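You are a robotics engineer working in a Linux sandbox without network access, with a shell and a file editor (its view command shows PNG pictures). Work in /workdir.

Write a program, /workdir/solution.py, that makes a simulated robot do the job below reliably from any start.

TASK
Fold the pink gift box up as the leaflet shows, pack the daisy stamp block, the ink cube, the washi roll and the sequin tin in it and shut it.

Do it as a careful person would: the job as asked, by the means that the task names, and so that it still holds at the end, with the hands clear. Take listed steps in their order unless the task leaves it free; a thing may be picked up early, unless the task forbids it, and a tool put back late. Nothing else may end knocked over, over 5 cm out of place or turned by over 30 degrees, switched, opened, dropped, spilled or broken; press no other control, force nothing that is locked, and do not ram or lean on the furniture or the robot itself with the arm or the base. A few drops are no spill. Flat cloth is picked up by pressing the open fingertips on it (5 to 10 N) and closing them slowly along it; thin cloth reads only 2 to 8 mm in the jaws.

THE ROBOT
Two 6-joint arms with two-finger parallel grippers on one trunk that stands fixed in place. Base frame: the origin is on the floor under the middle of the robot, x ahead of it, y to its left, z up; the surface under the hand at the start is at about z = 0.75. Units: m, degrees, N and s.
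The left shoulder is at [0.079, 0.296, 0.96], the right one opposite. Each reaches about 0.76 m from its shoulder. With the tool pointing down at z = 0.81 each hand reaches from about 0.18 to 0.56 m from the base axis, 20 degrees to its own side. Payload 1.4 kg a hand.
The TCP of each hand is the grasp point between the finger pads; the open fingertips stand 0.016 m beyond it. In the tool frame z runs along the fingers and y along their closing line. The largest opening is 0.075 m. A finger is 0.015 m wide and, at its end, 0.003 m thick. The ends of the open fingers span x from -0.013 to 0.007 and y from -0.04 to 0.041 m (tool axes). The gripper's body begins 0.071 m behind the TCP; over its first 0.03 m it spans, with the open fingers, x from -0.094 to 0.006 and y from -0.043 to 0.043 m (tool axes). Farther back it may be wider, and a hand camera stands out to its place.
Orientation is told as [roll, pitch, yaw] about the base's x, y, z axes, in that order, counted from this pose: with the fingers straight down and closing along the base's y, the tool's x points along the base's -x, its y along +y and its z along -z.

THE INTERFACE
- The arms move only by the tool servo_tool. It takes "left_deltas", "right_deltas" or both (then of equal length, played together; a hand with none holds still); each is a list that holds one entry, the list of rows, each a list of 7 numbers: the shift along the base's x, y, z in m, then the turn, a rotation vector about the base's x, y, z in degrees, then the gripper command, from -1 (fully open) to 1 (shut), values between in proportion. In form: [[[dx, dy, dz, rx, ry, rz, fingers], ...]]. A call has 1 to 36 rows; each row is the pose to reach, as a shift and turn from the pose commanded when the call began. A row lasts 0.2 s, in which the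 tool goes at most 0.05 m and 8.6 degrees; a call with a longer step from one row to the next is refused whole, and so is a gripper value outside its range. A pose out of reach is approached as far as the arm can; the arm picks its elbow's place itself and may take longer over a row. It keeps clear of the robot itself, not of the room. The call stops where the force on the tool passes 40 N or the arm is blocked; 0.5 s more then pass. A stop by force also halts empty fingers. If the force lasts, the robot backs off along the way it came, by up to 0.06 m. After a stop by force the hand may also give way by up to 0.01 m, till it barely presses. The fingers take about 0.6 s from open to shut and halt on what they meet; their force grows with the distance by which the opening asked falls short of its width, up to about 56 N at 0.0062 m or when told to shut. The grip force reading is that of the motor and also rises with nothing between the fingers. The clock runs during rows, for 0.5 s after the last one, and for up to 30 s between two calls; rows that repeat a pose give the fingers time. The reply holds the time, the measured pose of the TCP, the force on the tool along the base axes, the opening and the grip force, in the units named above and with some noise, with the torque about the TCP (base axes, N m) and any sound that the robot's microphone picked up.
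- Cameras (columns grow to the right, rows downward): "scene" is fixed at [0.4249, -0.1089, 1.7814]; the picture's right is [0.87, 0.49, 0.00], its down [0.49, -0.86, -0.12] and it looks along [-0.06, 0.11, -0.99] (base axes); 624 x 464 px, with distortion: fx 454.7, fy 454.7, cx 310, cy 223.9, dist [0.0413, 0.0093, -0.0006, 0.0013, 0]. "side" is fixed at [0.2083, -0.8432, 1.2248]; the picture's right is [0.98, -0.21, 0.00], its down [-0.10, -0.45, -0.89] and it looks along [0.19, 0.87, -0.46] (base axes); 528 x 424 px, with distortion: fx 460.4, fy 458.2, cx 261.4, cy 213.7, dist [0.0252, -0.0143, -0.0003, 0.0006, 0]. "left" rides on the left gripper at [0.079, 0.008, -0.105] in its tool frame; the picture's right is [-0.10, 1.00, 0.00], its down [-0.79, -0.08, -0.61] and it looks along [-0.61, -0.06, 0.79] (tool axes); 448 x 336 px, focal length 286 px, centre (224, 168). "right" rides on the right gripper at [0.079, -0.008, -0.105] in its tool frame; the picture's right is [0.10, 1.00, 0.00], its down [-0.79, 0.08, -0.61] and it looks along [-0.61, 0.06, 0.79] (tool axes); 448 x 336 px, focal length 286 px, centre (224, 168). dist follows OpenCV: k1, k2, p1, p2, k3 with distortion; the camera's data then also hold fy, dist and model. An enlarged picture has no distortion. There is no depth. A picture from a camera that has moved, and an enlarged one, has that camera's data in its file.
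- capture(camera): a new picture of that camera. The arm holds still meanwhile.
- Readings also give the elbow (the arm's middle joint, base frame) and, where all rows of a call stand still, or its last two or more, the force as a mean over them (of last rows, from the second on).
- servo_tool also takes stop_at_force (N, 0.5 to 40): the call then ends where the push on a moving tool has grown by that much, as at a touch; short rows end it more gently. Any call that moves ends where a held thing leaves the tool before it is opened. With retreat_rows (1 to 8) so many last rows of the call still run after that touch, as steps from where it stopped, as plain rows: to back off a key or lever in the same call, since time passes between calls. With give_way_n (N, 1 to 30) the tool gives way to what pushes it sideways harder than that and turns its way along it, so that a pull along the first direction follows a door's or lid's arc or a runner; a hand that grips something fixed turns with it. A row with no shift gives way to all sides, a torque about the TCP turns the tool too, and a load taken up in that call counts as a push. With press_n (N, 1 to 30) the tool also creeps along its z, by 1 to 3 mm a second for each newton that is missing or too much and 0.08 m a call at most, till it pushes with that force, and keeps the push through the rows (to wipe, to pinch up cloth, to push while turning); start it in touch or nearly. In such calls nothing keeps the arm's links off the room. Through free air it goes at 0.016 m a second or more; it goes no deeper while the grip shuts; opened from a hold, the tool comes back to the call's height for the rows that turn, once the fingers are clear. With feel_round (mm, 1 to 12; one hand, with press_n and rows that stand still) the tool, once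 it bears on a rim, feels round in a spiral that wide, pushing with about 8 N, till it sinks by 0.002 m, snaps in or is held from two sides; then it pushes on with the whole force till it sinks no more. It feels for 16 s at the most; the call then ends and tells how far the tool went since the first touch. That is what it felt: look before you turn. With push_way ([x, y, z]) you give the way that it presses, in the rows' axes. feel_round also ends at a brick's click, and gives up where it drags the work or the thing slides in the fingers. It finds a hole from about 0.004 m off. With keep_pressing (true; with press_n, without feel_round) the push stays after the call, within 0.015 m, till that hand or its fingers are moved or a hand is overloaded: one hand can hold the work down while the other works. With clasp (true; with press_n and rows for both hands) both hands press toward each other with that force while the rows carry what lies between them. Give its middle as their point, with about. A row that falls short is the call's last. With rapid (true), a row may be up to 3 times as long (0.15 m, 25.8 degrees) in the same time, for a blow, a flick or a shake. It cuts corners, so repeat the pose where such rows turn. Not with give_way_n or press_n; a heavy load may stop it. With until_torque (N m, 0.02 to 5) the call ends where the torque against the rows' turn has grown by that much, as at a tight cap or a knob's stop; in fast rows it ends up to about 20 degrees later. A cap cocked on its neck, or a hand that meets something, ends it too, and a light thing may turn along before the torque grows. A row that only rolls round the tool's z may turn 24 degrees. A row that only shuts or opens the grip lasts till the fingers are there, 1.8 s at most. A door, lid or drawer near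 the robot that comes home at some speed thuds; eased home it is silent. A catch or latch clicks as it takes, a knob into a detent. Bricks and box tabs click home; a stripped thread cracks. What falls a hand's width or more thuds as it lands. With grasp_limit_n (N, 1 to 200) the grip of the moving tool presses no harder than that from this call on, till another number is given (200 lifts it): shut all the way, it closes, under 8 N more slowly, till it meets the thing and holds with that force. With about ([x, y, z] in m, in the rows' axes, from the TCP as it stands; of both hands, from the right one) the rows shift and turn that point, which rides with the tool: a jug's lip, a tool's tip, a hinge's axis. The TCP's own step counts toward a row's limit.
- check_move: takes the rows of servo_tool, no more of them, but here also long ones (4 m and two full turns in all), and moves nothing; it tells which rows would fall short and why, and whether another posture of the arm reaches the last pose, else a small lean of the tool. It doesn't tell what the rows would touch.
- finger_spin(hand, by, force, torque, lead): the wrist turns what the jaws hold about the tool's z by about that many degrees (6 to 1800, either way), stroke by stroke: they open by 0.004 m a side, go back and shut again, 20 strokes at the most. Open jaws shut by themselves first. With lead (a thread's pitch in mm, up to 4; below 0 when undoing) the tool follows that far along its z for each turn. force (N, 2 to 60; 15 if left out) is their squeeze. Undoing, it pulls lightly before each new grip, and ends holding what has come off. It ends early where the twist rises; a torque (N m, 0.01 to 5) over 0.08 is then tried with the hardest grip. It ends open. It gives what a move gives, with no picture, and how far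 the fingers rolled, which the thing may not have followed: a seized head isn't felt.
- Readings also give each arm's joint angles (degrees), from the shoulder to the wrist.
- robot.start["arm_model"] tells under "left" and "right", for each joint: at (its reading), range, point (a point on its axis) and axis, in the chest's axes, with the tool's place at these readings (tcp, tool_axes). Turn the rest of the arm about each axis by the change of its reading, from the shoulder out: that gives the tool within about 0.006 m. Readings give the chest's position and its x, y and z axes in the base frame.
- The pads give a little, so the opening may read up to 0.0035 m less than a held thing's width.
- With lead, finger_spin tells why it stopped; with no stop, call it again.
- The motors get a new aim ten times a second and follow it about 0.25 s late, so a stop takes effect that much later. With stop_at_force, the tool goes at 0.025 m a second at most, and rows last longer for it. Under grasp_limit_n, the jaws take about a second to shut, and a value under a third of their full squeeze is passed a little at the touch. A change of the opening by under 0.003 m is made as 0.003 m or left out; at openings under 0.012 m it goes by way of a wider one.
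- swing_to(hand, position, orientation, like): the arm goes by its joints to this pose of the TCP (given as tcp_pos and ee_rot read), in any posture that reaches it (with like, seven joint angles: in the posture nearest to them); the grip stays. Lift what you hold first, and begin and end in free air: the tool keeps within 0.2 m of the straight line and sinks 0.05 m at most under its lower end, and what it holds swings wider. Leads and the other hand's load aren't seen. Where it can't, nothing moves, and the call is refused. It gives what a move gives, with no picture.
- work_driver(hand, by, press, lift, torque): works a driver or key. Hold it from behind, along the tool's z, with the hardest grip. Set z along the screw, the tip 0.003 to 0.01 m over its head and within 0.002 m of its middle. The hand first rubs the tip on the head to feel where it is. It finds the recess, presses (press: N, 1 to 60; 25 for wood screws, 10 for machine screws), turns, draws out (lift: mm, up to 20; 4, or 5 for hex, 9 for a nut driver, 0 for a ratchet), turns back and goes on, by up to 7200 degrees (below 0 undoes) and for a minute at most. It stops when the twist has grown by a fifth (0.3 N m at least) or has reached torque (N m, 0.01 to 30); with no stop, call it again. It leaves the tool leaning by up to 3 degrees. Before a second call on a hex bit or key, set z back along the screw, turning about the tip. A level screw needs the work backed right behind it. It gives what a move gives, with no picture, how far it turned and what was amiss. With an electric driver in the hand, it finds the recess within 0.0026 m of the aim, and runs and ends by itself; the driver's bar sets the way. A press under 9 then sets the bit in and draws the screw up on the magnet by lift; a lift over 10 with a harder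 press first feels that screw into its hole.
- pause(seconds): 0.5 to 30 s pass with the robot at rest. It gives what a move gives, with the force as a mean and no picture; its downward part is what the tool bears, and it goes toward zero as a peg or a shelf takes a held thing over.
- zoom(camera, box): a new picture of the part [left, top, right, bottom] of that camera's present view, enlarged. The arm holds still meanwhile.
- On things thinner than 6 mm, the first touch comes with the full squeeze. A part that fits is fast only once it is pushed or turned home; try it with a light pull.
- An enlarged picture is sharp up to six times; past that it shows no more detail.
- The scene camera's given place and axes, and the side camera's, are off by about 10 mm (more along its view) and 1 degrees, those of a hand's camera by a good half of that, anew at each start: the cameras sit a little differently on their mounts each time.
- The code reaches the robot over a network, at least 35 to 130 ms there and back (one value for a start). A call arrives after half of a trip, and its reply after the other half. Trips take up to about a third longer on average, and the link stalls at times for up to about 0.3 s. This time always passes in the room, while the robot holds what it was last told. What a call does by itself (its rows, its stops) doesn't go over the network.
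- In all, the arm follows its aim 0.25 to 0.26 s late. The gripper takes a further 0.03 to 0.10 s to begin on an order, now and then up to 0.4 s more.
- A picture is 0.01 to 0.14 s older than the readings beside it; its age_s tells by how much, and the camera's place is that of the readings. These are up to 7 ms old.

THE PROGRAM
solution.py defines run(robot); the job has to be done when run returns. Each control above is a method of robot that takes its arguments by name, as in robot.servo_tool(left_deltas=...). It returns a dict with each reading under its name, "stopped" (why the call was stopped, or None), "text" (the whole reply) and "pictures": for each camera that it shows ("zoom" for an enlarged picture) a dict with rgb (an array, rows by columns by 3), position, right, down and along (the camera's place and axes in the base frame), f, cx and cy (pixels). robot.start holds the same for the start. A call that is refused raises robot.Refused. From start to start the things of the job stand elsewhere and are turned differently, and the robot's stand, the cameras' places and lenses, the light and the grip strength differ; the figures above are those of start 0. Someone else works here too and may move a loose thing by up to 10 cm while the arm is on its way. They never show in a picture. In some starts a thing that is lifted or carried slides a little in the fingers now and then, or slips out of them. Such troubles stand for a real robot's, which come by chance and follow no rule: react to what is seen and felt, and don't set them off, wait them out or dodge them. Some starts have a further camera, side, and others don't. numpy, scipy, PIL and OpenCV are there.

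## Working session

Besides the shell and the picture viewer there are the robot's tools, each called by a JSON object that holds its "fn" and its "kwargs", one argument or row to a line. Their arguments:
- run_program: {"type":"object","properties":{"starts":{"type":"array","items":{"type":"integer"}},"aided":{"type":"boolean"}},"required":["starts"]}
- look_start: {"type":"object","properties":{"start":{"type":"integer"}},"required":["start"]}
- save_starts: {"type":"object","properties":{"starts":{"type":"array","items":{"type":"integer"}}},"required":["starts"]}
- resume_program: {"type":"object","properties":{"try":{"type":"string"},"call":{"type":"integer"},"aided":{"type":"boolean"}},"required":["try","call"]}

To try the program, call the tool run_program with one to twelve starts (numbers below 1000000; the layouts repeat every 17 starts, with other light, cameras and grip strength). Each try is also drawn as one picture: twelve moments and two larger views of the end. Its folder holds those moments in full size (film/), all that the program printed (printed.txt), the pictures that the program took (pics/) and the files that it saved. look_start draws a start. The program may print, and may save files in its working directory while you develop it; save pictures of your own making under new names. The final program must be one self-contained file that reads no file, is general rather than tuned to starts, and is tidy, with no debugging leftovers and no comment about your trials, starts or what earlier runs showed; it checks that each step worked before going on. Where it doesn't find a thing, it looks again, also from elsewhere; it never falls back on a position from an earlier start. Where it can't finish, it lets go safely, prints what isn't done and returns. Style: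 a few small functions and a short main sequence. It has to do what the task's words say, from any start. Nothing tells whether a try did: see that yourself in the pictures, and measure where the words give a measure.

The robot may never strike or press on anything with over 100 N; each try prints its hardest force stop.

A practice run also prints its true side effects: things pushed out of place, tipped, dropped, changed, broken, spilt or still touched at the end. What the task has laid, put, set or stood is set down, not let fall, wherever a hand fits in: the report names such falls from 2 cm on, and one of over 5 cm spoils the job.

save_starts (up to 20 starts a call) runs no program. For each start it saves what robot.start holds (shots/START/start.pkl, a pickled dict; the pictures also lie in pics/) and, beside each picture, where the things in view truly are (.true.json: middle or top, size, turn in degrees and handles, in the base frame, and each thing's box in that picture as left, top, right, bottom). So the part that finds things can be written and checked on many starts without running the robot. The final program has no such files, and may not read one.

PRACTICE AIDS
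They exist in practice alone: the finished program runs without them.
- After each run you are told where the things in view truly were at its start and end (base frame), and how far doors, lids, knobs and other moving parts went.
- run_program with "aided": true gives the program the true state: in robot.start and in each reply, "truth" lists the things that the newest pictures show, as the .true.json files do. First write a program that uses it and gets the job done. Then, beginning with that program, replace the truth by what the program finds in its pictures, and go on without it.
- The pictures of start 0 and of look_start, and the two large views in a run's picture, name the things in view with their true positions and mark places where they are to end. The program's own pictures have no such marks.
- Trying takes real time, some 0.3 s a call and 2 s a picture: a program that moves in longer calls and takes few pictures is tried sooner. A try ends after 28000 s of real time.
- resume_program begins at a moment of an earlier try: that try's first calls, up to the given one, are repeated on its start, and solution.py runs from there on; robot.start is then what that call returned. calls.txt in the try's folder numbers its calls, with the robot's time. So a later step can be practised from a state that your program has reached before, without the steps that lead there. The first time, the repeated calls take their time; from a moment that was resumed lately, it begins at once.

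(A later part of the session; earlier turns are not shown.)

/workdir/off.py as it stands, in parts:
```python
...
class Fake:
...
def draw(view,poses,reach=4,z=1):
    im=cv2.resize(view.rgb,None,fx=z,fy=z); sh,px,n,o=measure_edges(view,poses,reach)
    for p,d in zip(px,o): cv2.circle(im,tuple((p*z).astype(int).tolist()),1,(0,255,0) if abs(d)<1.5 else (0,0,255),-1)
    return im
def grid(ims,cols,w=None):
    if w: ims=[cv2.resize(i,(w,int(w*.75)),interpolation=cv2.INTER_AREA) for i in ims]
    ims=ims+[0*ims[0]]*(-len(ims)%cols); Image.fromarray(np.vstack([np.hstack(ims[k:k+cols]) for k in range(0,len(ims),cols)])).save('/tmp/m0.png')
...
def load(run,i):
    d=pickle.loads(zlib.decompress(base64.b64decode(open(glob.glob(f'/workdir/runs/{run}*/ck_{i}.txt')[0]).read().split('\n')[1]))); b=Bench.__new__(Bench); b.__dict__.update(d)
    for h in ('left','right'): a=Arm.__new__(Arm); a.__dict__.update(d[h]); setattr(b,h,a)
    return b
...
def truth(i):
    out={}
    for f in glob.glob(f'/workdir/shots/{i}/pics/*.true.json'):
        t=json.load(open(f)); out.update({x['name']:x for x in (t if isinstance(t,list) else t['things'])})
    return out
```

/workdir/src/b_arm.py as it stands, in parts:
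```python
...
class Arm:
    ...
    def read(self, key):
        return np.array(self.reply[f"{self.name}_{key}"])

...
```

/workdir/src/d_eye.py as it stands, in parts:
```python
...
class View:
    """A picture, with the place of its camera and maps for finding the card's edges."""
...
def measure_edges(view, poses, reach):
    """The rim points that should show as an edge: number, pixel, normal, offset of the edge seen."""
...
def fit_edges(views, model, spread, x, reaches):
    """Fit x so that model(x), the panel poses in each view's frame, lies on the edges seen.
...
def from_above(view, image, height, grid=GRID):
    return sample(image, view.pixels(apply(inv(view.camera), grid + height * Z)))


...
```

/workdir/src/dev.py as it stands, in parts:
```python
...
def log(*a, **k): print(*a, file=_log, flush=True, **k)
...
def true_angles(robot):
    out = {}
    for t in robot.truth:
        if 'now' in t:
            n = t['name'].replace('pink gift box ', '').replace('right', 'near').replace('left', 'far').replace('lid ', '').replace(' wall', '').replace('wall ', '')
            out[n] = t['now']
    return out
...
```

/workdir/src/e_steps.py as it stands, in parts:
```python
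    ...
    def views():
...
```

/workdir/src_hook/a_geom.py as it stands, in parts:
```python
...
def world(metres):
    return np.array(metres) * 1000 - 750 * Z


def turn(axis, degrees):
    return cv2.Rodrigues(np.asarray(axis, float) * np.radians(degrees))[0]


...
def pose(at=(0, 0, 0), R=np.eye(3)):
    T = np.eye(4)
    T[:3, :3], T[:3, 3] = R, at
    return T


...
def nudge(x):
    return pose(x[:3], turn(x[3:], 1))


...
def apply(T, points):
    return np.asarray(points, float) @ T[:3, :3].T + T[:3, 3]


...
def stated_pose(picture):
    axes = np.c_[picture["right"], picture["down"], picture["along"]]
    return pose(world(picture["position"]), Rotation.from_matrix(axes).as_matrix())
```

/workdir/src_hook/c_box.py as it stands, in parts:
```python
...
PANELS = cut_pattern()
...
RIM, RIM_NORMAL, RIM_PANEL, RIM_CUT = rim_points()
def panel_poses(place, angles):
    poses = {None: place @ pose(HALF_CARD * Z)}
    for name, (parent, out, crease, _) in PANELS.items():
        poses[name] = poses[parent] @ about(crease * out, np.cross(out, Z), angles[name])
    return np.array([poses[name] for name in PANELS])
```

View /tmp/m0.png

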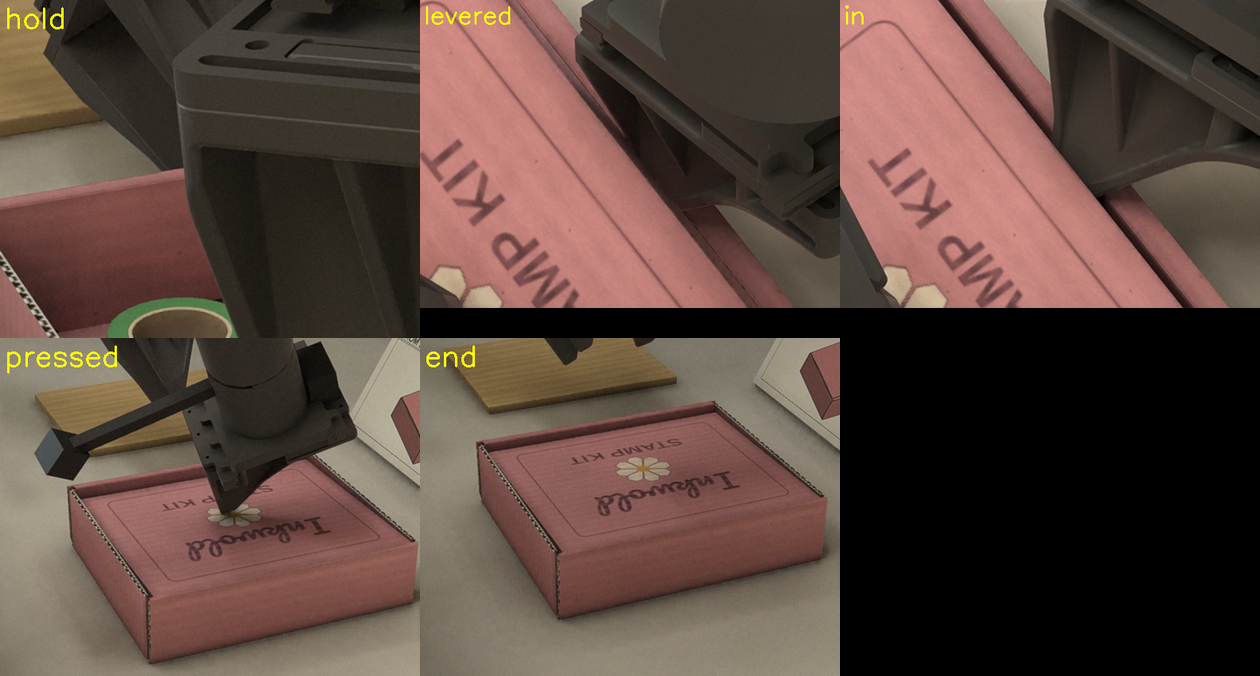

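```bash
cd /workdir && ls runs/*/look_*.pkl | cut -d/ -f2 | uniq -c; df -h /workdir | tail -1; python3 - <<'E'
exec(open('off.py').read())
ims=[]
for f in sorted(glob.glob('runs/026*/look_*.pkl')):
    d=pickle.load(open(f,'rb'))
    ang=dict(d['angles'])
    for t in d['truth']:
        if 'now' in t:
            n = t['name'].replace('pink gift box ', '').replace('right', 'near').replace('left', 'far').replace('lid ', '').replace(' wall', '').replace('wall ', '')
            ang[n]=t['now']
    print(f,{k:v for k,v in ang.items() if abs(v)>1})
    for rgb,fo,c,cam in d['views']:
        v=View(dict(rgb=rgb,f=fo,cx=c[0],cy=c[1]),cam)
        ims.append(draw(v,inv(cam)@panel_poses(d['place'],ang),4,1))
grid(ims[2:6]+ims[-4:],4,448)
for i in range(17):
    t=truth(i); b=t['pink gift box']; l=t.get('gift box leaflet'); o=t['order board']
    T=pose(world(b['centre']),turn(Z,b['yaw']-180)); P=apply(T,RIM)
    O=apply(pose(world(o['centre']),turn(Z,o['yaw'])),np.array([[1,1,0],[1,-1,0],[-1,1,0],[-1,-1,0]])*np.array(o['size'])*500)
    print(i,T[:2,3],'x',P[:,0].min().round(),P[:,0].max().round(),'y',P[:,1].min().round(),P[:,1].max().round(),'leaf',l and (world(l['centre']),l['yaw'],l['size']),'board',O[O[:,1].argmin(),:2].round())
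E
```

```text
      3 025_start9
      7 026_start9
/dev/vda        252G  2.3G   79G   3% /
runs/026_start9/look_002.pkl {'near side': 24.5}
runs/026_start9/look_005.pkl {'near side': 42.8}
runs/026_start9/look_008.pkl {'near side': 79.4, 'near front ear': -1.3, 'near back ear': -1.4}
runs/026_start9/look_010.pkl {'far side': 26.8, 'near side': 79.1}
runs/026_start9/look_013.pkl {'far side': 37.5, 'near side': 78.8}
runs/026_start9/look_016.pkl {'far side': 80.9, 'near side': 78.8, 'near back ear': -1.3}
runs/026_start9/look_019.pkl {'far side': 81.6, 'near side': 78.7, 'near back ear': -1.3}
0 [388. -90.] x 171.0 564.0 y -432.0 116.0 leaf None board [510. 148.]
1 [ 393. -133.] x 224.0 591.0 y -477.0 70.0 leaf None board [473. 124.]Traceback (most recent call last):
  File "<stdin>", line 16, in <module>
KeyError: 'order board'
```

View /tmp/m0.png

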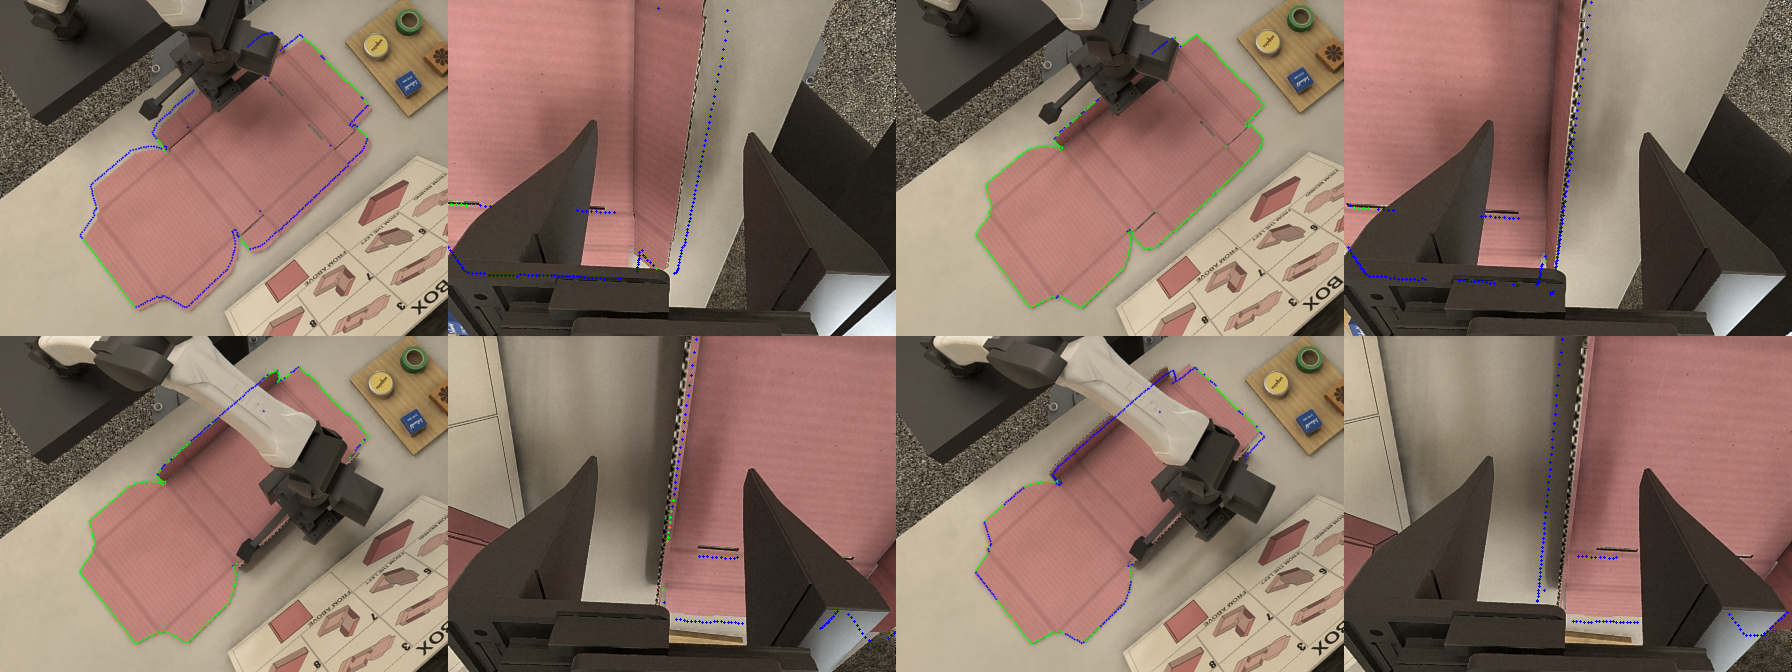

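```bash
cd /workdir && cat >> off.py <<'E'
def tangles(d):
    ang=dict(d['angles'])
    for t in d['truth']:
        if 'now' in t:
            ang[t['name'].replace('pink gift box ', '').replace('right', 'near').replace('left', 'far').replace('lid ', '').replace(' wall', '').replace('wall ', '')]=t['now']
    return ang
def tviews(d): return [View(dict(rgb=rgb if rgb.ndim==3 else cv2.imdecode(rgb,1),f=fo,cx=c[0],cy=c[1]),cam) for rgb,fo,c,cam in d['views']]
E
python3 - <<'E'
exec(open('off.py').read())
import time
for f in sorted(glob.glob('runs/026*/look_*.pkl')):
    d=pickle.load(open(f,'rb')); ang=tangles(d); views=tviews(d); name=list(d['guesses'][0])[0]
    spread=np.r_[20,20,8,[1.5]*3,[.3]*3,1,1]
    def model(x,a=ang):
        P=panel_poses(d['place']@pose((x[0],x[1],0),turn(Z,x[2])),a)
        return [inv(views[0].camera @ pose((*x[-2:], 0))) @ P, inv(views[1].camera @ nudge(x[-8:-2])) @ P]
    t=time.time(); x,doubt,sc=fit_edges(views,model,spread,0*spread,(30,20,12,7,4,3))
    print(name,ang[name],x,sc,round(time.time()-t,2)); t=time.time()
    for k in (0,1):
        out=[]
        for a in range(0,112,4):
            o=measure_edges(views[k],model(x,{**ang,name:a})[k],3)[3]; m=(abs(o)<2.5).sum(); out.append('%d:%d/%d'%(a,m,len(o)-m))
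        print('  ',' '.join(out))
    print(time.time()-t)
for i in range(17):
    t=truth(i); b=t['pink gift box']; l=t.get('gift box leaflet'); o=t.get('order board')
    T=pose(world(b['centre']),turn(Z,b['yaw']-180)); P=apply(T,RIM)
    O=o and apply(pose(world(o['centre']),turn(Z,o['yaw'])),np.array([[1,1,0],[1,-1,0],[-1,1,0],[-1,-1,0]])*np.array(o['size'])*500)
    print(i,T[:2,3],'x',P[:,0].min().round(),P[:,0].max().round(),'y',P[:,1].min().round(),P[:,1].max().round(),'leaf',l and (world(l['centre']),l['yaw'],l['size']),'board',o and O[O[:,1].argmin(),:2].round())
E
```

```text
near side 24.5 [-0.9 -0.1  0.   1.7  1.2 -0.5 -0.1 -0.   0.3  0.4  0.6] 414.0 0.12
   0:370/11 4:359/9 8:358/9 12:358/10 16:358/10 20:358/9 24:358/9 28:358/9 32:358/9 36:359/10 40:347/21 44:335/33 48:334/32 52:334/32 56:334/31 60:334/29 64:334/29 68:334/29 72:335/28 76:332/30 80:330/32 84:327/34 88:324/35 92:321/40 96:320/42 100:316/8 104:320/4 108:321/3
   0:71/18 4:65/24 8:57/32 12:64/25 16:72/17 20:85/4 24:84/4 28:78/7 32:27/56 36:23/58 40:23/55 44:22/55 48:18/55 52:18/53 56:18/52 60:18/52 64:18/51 68:17/51 72:17/50 76:15/48 80:14/46 84:14/12 88:18/43 92:13/63 96:14/115 100:16/115 104:15/116 108:17/114
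0.34508585929870605
near side 42.8 [ 9.9  1.  -0.3  1.   0.7 -0.2 -0.1  0.   0.1  0.2  0.3] 367.0 0.12
   0:337/44 4:332/37 8:332/36 12:332/36 16:332/36 20:333/36 24:333/37 28:333/37 32:334/35 36:359/10 40:359/11 44:360/9 48:360/7 52:339/30 56:334/32 60:334/31 64:334/30 68:335/28 72:335/28 76:334/27 80:330/31 84:329/31 88:325/34 92:323/38 96:318/42 100:314/8 104:322/26 108:317/3
   0:22/118 4:22/118 8:22/118 12:23/117 16:23/117 20:23/117 24:24/115 28:26/112 32:27/109 36:35/99 40:52/80 44:68/63 48:15/112 52:15/111 56:15/109 60:15/110 64:14/110 68:14/110 72:14/108 76:13/102 80:12/101 84:13/64 88:12/98 92:9/124 96:10/169 100:17/172 104:18/174 108:18/174
0.3201429843902588
near side 79.4 [ 1.4 -0.4  0.   0.8  0.4 -0.1 -0.1  0.1 -0.   0.2  0.3] 337.5 0.12
   0:320/55 4:320/42 8:319/44 12:319/44 16:320/43 20:319/44 24:319/44 28:319/45 32:320/44 36:320/44 40:320/45 44:320/46 48:320/46 52:321/45 56:321/45 60:321/46 64:321/46 68:322/44 72:323/43 76:333/32 80:350/9 84:348/8 88:323/31 92:323/28 96:322/27 100:319/1 104:313/15 108:322/9
   0:14/125 4:14/125 8:14/125 12:14/125 16:14/125 20:14/125 24:14/126 28:14/123 32:15/122 36:15/121 40:15/120 44:16/118 48:16/117 52:17/114 56:17/113 60:17/107 64:17/107 68:15/110 72:15/110 76:16/110 80:53/69 84:10/110 88:9/80 92:10/109 96:9/121 100:8/170 104:8/172 108:8/174
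0.3249781131744385
far side 26.8 [-2.2  0.6  0.2 -3.5 -0.3 -0.1  0.  -0.6  0.2 -1.1 -1.1] 330.0 0.13
   0:301/67 4:302/65 8:306/61 12:309/57 16:309/56 20:337/29 24:337/27 28:338/25 32:334/29 36:308/53 40:306/50 44:305/49 48:302/50 52:301/48 56:300/50 60:299/50 64:297/52 68:294/51 72:298/44 76:305/32 80:287/26 84:291/41 88:289/26 92:287/29 96:291/67 100:290/69 104:289/69 108:289/68
   0:15/120 4:16/119 8:17/118 12:13/122 16:9/126 20:10/126 24:55/80 28:55/80 32:25/110 36:12/119 40:10/120 44:7/118 48:6/118 52:6/117 56:6/117 60:5/117 64:5/119 68:5/126 72:4/117 76:1/89 80:8/115 84:0/106 88:0/170 92:1/188 96:2/187 100:3/187 104:7/182 108:6/177
0.34054994583129883
far side 37.5 [-18.1   0.7   0.6  -3.1  -0.5   0.2   0.1  -0.6   0.2  -0.9  -0.9] 317.0 0.13
   0:296/53 4:296/53 8:296/53 12:297/51 16:298/50 20:299/47 24:299/46 28:303/42 32:320/25 36:320/26 40:318/29 44:302/44 48:299/42 52:299/40 56:307/32 60:309/31 64:296/43 68:293/44 72:293/47 76:290/27 80:286/24 84:295/50 88:287/23 92:285/48 96:285/76 100:285/77 104:285/79 108:285/80
   0:10/121 4:11/120 8:11/120 12:13/118 16:12/119 20:13/118 24:12/118 28:10/120 32:9/120 36:54/76 40:40/89 44:7/121 48:7/120 52:6/121 56:6/119 60:5/119 64:5/119 68:4/110 72:2/73 76:8/109 80:0/116 84:0/163 88:0/166 92:2/172 96:2/170 100:5/167 104:4/165 108:5/172
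0.34615111351013184
far side 80.9 [ 1.5  0.2 -0.2 -0.1 -0.  -0.   0.  -0.1  0.1 -0.  -0.1] 284.5 0.13
   0:294/84 4:294/84 8:294/85 12:294/85 16:294/85 20:294/85 24:294/86 28:294/86 32:294/87 36:294/88 40:294/87 44:294/86 48:294/83 52:294/81 56:294/79 60:293/76 64:294/73 68:293/70 72:294/65 76:296/40 80:293/32 84:311/32 88:292/33 92:305/41 96:313/47 100:311/46 104:311/45 108:310/47
   0:4/116 4:4/116 8:4/116 12:4/117 16:4/117 20:4/115 24:4/111 28:4/108 32:4/107 36:4/105 40:4/105 44:4/104 48:4/103 52:4/101 56:4/100 60:3/99 64:3/97 68:3/97 72:3/97 76:2/95 80:42/52 84:23/87 88:0/64 92:47/103 96:51/105 100:53/106 104:55/111 108:59/113
0.3311736583709717
far side 81.6 [-8.  -1.2  1.5  0.   0.  -0.  -0.   0.   0.   0.   0.1] 239.0 0.11
   0:292/86 4:292/87 8:292/87 12:292/87 16:292/88 20:292/88 24:292/89 28:292/89 32:292/89 36:292/88 40:292/87 44:292/84 48:292/81 52:292/77 56:292/77 60:292/76 64:292/73 68:291/69 72:290/65 76:289/44 80:288/33 84:309/36 88:295/28 92:303/37 96:312/44 100:314/43 104:313/46 108:312/48
   0:1/117 4:1/117 8:1/117 12:1/115 16:1/112 20:1/113 24:1/111 28:1/109 32:1/107 36:1/105 40:1/104 44:1/101 48:1/100 52:1/98 56:1/97 60:1/97 64:1/95 68:1/94 72:1/94 76:1/90 80:1/89 84:1/104 88:1/46 92:1/125 96:1/151 100:1/159 104:1/162 108:2/166
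0.3241438865661621
0 [388. -90.] x 171.0 564.0 y -432.0 116.0 leaf None board [510. 148.]
1 [ 393. -133.] x 224.0 591.0 y -477.0 70.0 leaf None board [473. 124.]
2 [389. -90.] x 136.0 576.0 y -417.0 116.0 leaf None board None
3 [ 552. -210.] x 331.0 729.0 y -551.0 -4.0 leaf None board [465. -22.]
4 [ 431. -190.] x 157.0 623.0 y -498.0 11.0 leaf None board [365.  12.]
5 [ 486. -206.] x 313.0 646.0 y -550.0 -8.0 leaf None board None
6 [ 411. -119.] x 251.0 584.0 y -463.0 79.0 leaf None board [451. 125.]
7 [ 435. -116.] x 266.0 593.0 y -460.0 81.0 leaf None board [327. 128.]
8 [ 367. -228.] x 221.0 513.0 y -566.0 -38.0 leaf None board [401. -12.]
9 [ 398. -153.] x 249.0 547.0 y -493.0 40.0 leaf None board [540.  78.]
10 [ 477. -131.] x 326.0 628.0 y -472.0 63.0 leaf None board [312. 135.]
11 [ 488. -300.] x 302.0 652.0 y -645.0 -99.0 leaf None board None
12 [ 429. -187.] x 268.0 606.0 y -531.0 12.0 leaf None board None
13 [449. -85.] x 263.0 613.0 y -430.0 116.0 leaf None board [397. 175.]
14 [ 510. -159.] x 316.0 677.0 y -503.0 43.0 leaf None board None
15 [ 419. -158.] x 225.0 586.0 y -502.0 44.0 leaf None board [427.  49.]
16 [ 498. -231.] x 329.0 656.0 y -575.0 -34.0 leaf None board [492.   6.]
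```

```bash
cd /workdir && python3 - <<'E'
exec(open('off.py').read())
ims=[]
for i in range(17):
    r=Fake(i); p=r.start['pictures']['scene']; K=np.array([[p['f'],0,p['cx']],[0,p.get('fy',p['f']),p['cy']],[0,0,1]])
    K2=K.copy(); K2[1,1]=p['f']
    p={**p,'rgb':cv2.undistort(p['rgb'],K,np.array(p.get('dist',[0]*5),float),None,K2)}
    v=View(p,stated_pose(p)); t=truth(i); b=t['pink gift box']; T=pose(world(b['centre'])*[1,1,0],turn(Z,b['yaw']-180))
    x,_,sc=fit_edges([v],lambda x:[inv(v.camera@nudge(x))@panel_poses(T,dict.fromkeys(PANELS,0))],np.r_[10,10,20,1,1,1.],np.zeros(6),(20,12,7,4,3))
    v.camera=v.camera@nudge(x)
    top=from_above(v,v.rgb,0); g=np.log(from_above(v,np.float32(v.rgb[...,1]),0)+10)
    j=int((T[1,3]+800)/4); step=np.median(abs(g[2:]-g[:-2])[:,j-90:j+60],1); xs=np.arange(1,len(step)+1)*4
    m=(xs>T[0,3]-270)&(xs<T[0,3]-140); e=xs[m][step[m].argmax()]; far=apply(T,RIM)[:,0].max()
    step2=np.percentile(abs(g[2:]-g[:-2])[:,j-70:j+20],40,axis=1); m=(xs>far)&(xs<far+120); f=xs[m][step2[m].argmax()]
    print(i,'c',T[:2,3],'yaw',b['yaw']-180,'edge',e,round(step.max(),2),'c-edge',T[0,3]-e,'far',round(far),'far-edge',round(far-e),'foot',f,f-e)
    im=cv2.resize(top,None,fx=1,fy=1); im[e//4,:30]=(255,0,0); im[f//4,:30]=(0,255,0); im[int(far)//4,:30]=(0,0,255); ims.append(cv2.putText(im.copy(),str(i),(300,200),0,.8,(255,255,0),2))
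grid(ims,5)
E
```

```text
0 c [388. -90.] yaw -20.0 edge 152 0.31 c-edge 236.0 far 564 far-edge 412 foot 596 444
1 c [ 393. -133.] yaw -345.0 edge 200 0.69 c-edge 193.0 far 591 far-edge 391 foot 640 440
2 c [389. -90.] yaw -31.0 edge 200 0.37 c-edge 189.0 far 576 far-edge 376 foot 588 388
3 c [ 552. -210.] yaw -21.0 edge 348 0.6 c-edge 204.0 far 729 far-edge 381 foot 732 384
4 c [ 431. -190.] yaw -39.0 edge 164 0.39 c-edge 267.0 far 623 far-edge 459 foot 696 532
5 c [ 486. -206.] yaw -9.0 edge 300 0.86 c-edge 186.0 far 646 far-edge 346 foot 676 376
6 c [ 411. -119.] yaw -351.0 edge 200 0.75 c-edge 211.0 far 584 far-edge 384 foot 588 388
7 c [ 435. -116.] yaw -8.0 edge 200 0.81 c-edge 235.0 far 593 far-edge 393 foot 680 480
8 c [ 367. -228.] yaw -1.0 edge 124 0.43 c-edge 243.0 far 513 far-edge 389 foot 576 452
9 c [ 398. -153.] yaw -357.0 edge 200 0.55 c-edge 198.0 far 547 far-edge 347 foot 592 392
10 c [ 477. -131.] yaw -4.0 edge 248 0.76 c-edge 229.0 far 628 far-edge 380 foot 628 380
11 c [ 488. -300.] yaw -12.0 edge 296 0.95 c-edge 192.0 far 652 far-edge 356 foot 760 464
12 c [ 429. -187.] yaw -350.0 edge 252 0.95 c-edge 177.0 far 606 far-edge 354 foot 700 448
13 c [449. -85.] yaw -12.0 edge 252 0.87 c-edge 197.0 far 613 far-edge 361 foot 628 376
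14 c [ 510. -159.] yaw -14.0 edge 300 0.93 c-edge 210.0 far 677 far-edge 377 foot 684 384
15 c [ 419. -158.] yaw -14.0 edge 200 0.79 c-edge 219.0 far 586 far-edge 386 foot 684 484
16 c [ 498. -231.] yaw -8.0 edge 296 0.69 c-edge 202.0 far 656 far-edge 360 foot 688 392
```

View /tmp/m0.png

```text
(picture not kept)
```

```bash
cd /workdir
for r in 060 062 072; do echo "## $r"; sed -n '/^def exp/,/^STEPS/p' runs/${r}*/solution.py | head -34 | cut -c1-220; done; head -14 runs/060*/log.txt | cut -c1-200; cat runs/062*/log.txt | cut -c1-200; head -20 runs/072*/log.txt | cut -c1-200
```

```text
## 060
## 062
def exp(b):
    arm = b.left
    arm.finger, arm.gap, arm.q = 1, 17, arm.joints()
    arm.go(push=0 * Z, grip=0, squeeze=15); arm.go((-20, 88, 27), gap=28)
    show(b, arm, 'open')
    arm.go((-20, 88, 10), push=-10 * Z, pace=4)
    show(b, arm, 'low')
    arm.go(gap=10, push=-3 * Z, grip=0, rows=10, squeeze=35)
    show(b, arm, 'squeezed')
    remarks(b.robot.pause(seconds=4))
    show(b, arm, 'held')
    arm.go(gap=14, push=0 * Z)
    arm.go((-20, 89, 30))
    show(b, arm, 'up')
    arm.go(gap=10, grip=0, rows=6, squeeze=35)
    show(b, arm, 'squeezed')
    arm.go(grip=0, push=-25 * Z, squeeze=15)
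    show(b, arm, 'down')
    b.right.travel(b.place, (70, -20, 150), turn(X, 25) @ turn(Z, -90) @ DOWN, 45, -1)
    show(b, arm, 'clear', 70)

STEPS[FIRST:]=[("exp",exp)]
## 072
def exp(b):
    arm = b.right; left, right = b.left, b.right
    if FIRST == 11:
        fold_over(b, arm, "far wing", 39.7, 225, 90, 163); cheat(b)
        fold_over(b, arm, "flap", 39, 15, -90, 120); cheat(b)
        carry(b, arm, (-96.5, -20, 25), turn(Z, 90) @ DOWN, pose((385, -150, 0))); cheat(b); right.travel(b.place, (0, -250, 100), DOWN, 30)
        save(b, 19)
    if FIRST < 20:
        hold(b, left, (0, 30), lean(22), 4)
        flap = b.angles["flap"]
        def grip(back, depth=20):
            return on_lid(back, 0, 162.8 + depth * cos(flap), depth * sin(flap)), lean(flap + 0.72 * back - 78)
        arm.travel(b.place, *grip(0, 50), 30)
        arm.go(*grip(0))
        arm.settle(2)
        arm.go(gap=3, grip=0, rows=4, squeeze=20)
        for back in range(10, 81, 10):
            arm.plan(*grip(back), push=1.2 * toward(90 - back), grip=0)
        arm.play(squeeze=20)
        show(b, arm, 'up')
        b.robot.pause(seconds=8)
        for back in (70, 60, 50, 44):
            arm.plan(*grip(back), push=0 * Z, grip=0)
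        arm.play(squeeze=20)
        arm.plan(gap=30).go(*grip(44, 60))
        save(b, 20)
    cheat(b)
    first = b.angles["back"]
    def hooked(tilt): return np.array([0, 78.4, 51.2]) - 10 * toward(90 - tilt), lean(tilt)
    left.travel(b.place, hooked(50)[0] + 15 * Z, lean(50), 40, -1)
    left.settle()
    left.go(*hooked(50), pace=5)
    left.go(push=-8 * Z)
    show(b, left, 'hold', 60)
cheat [ 396.  -216.4] -11.0 top:14 inner:2 fs:86 ffe:87 fbe:86 ns:88 nfe:-12 nbe:87
touch r [ 19 -15   1] e [0 0 0] F [-1  0  5] Ty-0.2 o75/0 box [0 0 1 0 0] fbe:86 ffe:87 fs:86 inner:2 nbe:87 nfe:85 ns:88 top:11
clamp r [ 19 -16   3] e [ 0 -1  2] F [-1  0 20] Ty-0.8 o70/2 box [0 0 1 0 0] 
roll r [  5 -17   4] e [-14  -2   3] F [-8 -1 22] Ty-0.1 o49/4 box [ 0 -2  1  0  0] ffe:77 inner:17 top:45
off r [ 14 -12  58] e [-5  3 -2] F [ 2 -2 -1] Ty0.0 o75/0 box [ 1 -8  1  0  0] inner:3 top:17
cheat [ 395.  -224.4] -11.0 top:17 inner:3 fs:86 ffe:77 fbe:86 ns:88 nfe:85 nbe:87
== done 7 top call 295 sim 632 real 292
hold r [-25 -38   7] e [-4  2  2] F [-1  0 29] Ty-0.1 o3/0 box [0 0 0 0 0] 
cheat [ 395.  -224.4] -11.0 top:17 inner:3 fs:86 ffe:77 fbe:86 ns:88 nfe:85 nbe:87
under l [-19 172   5] e [ 1  7 -4] F [-2  2  2] Ty-0.0 o0/29 box [0 0 0 0 0] inner:5 top:20
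(0, [0, -2, 2]) l [-18 162  19] e [2 0 3] F [-1  2 -1] Ty-0.0 o0/29 box [0 0 0 0 0] front:6 inner:8 top:28
(18, [0, -2, 2]) l [-19 153  38] e [ 1 -1  0] F [ 1  2 -3] Ty-0.0 o0/29 box [0 0 0 0 0] front:18 top:30
(36, [-1, -2, 2]) l [-20 138  57] e [ 0 -1  0] F [ 1  2 -2] Ty-0.1 o0/29 box [0 0 0 0 0] ffe:78 fs:85 front:34
(54, [-1, -2, 1]) l [-23 117  71] e [-3 -2  1] F [-1  3  0] Ty-0.0 o9/0 box [0 0 0 0 0] ffe:82 fs:82 front:52 top:32
open l [-21  88  27] e [ 0 -1  1] F [-2  3  3] Ty-0.0 o28/1 box [ 0 -1  0  0  0] fbe:86 fs:89 front:88 inner:50 nbe:87 nfe:90 ns:90 top:92
low l [-23  85   2] e [-3 -3 -8] F [-2  3 16] Ty0.0 o28/0 box [ 0 -1  0  0  0] inner:61 top:97
squeezed l [-23  84   4] e [-3 -4 -6] F [1 0 4] Ty-0.0 o13/26 box [ 0 -1  0  0  0] front:89 inner:104 top:70
held l [-23  84   4] e [-3 -4 -6] F [1 0 4] Ty-0.0 o13/26 box [ 0 -1  0  0  0] inner:101 top:79
TEXT ['heard: click, click']
up l [-25  90  11] e [ -5   1 -19] F [ 0 -1 -2] Ty-0.1 o14/0 box [ 0 -1  0  0  0] inner:99 top:80
squeezed l [-24  88  12] e [ -4  -1 -18] F [ 6 -5  0] Ty0.5 o9/36 box [ 0 -1  0  0  0] 
down l [-25  82  10] e [ -5  -7 -20] F [ 2 -3 20] Ty-0.1 o9/36 box [ 0 -1  0  0  0] 
clear l [-25  83  10] e [ -5  -6 -20] F [ 1 -1 22] Ty-0.4 o9/35 box [0 0 1 0 0] top:82
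== done 9 exp call 354 sim 723 real 44
over r [ 55 224   0] e [ 0 -1 -1] F [ 1  0 28] Ty-0.1 o25/0 box [0 0 1 0 0] fbe:86 fs:89 fw:162 flap:57 inner:97 nbe:86 ns:90 nw:96
held r [ 55 224   0] e [ 0 -1 -1] F [ 1  0 28] Ty-0.1 o25/0 box [0 0 1 0 0] 
off r [ 37 229  64] e [-8  4 -1] F [ 2 -1  1] Ty0.0 o75/0 box [0 0 1 0 0] fw:97
cheat [ 395.1 -206.4] -3.0 front:90 top:82 inner:97 flap:57 fs:89 ffe:77 fbe:86 fw:97 ns:90 nfe:90 nbe:86 nw:96
over r [46 20  2] e [-4  7  1] F [-2  0 30] Ty-0.5 o43/0 box [0 0 1 0 0] flap:119
held r [46 20  2] e [-4  7  1] F [-2  0 30] Ty-0.5 o43/0 box [0 0 1 0 0] 
off r [37 10 65] e [-4 -5  0] F [1 2 0] Ty0.0 o75/0 box [0 0 1 0 0] flap:70
cheat [ 395.1 -206.4] -3.0 front:90 top:82 inner:97 flap:70 fs:89 ffe:77 fbe:86 fw:97 ns:90 nfe:90 nbe:86 nw:96
took r [-95 -20  27] e [1 0 2] F [0 0 0] Ty-0.0 o2/21 box [ 1 -1  1 -1  0] front:90 top:82
put r [-96 -18  68] e [ 1  2 -2] F [-1  0 -1] Ty-0.0 o46/0 box [ 1 -4  0 -1  0] 
cheat [ 386.3 -154.4] -1.0 front:90 top:82 inner:97 flap:70 fs:89 ffe:77 fbe:86 fw:97 ns:90 nfe:90 nbe:86 nw:96
hold l [-2 21  4] e [-2 -8  1] F [ 3 -1 22] Ty0.0 o4/0 box [ 1 -1  0  0  0] 
up r [   2 -108  221] e [ 2 -2  2] F [-1 -3  0] Ty0.2 o2/22 box [ 1 -1  0  0  0] back:70 flap:58 lid:12
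cheat [ 387.3 -155.4] -1.0 front:90 top:82 inner:97 back:30 flap:70 fs:89 ffe:77 fbe:87 fw:97 ns:90 nfe:90 nbe:87 nw:96
hold l [-1 69 42] e [-1 -2 -3] F [-1  0  6] Ty-0.0 o40/2 box [-3  3  0  0  0] flap:70 lid:-1
horn l [-2 78 38] e [-2  4 -4] F [ 1  0 -1] Ty-0.0 o40/0 box [-2 27  3 -2  2] back:90 lid:39 nbe:90
(54, [0, 2, 0]) r [ -3  -6 109] e [-3  1 -2] F [ 0 -1  1] Ty0.0 o0/19 box [-3 26  4 -2  2] lid:45
(57, [0, 1, 0]) r [ -1  -5 106] e [-1 -1  0] F [ 0 -3  1] Ty-0.0 o0/19 box [ 0 26  3 -1  2] lid:47
(60, [0, 1, 0]) r [  0  -5 100] e [ 0 -5 -1] F [ 0 -4  3] Ty-0.0 o0/19 box [ 0 27  0 -1  0] flap:66 lid:49
(63, [0, 3, -1]) r [ 0 -4 99] e [ 0 -6  3] F [-2 -7  6] Ty0.1 o0/19 box [ 1 28  0  0  0] 
```

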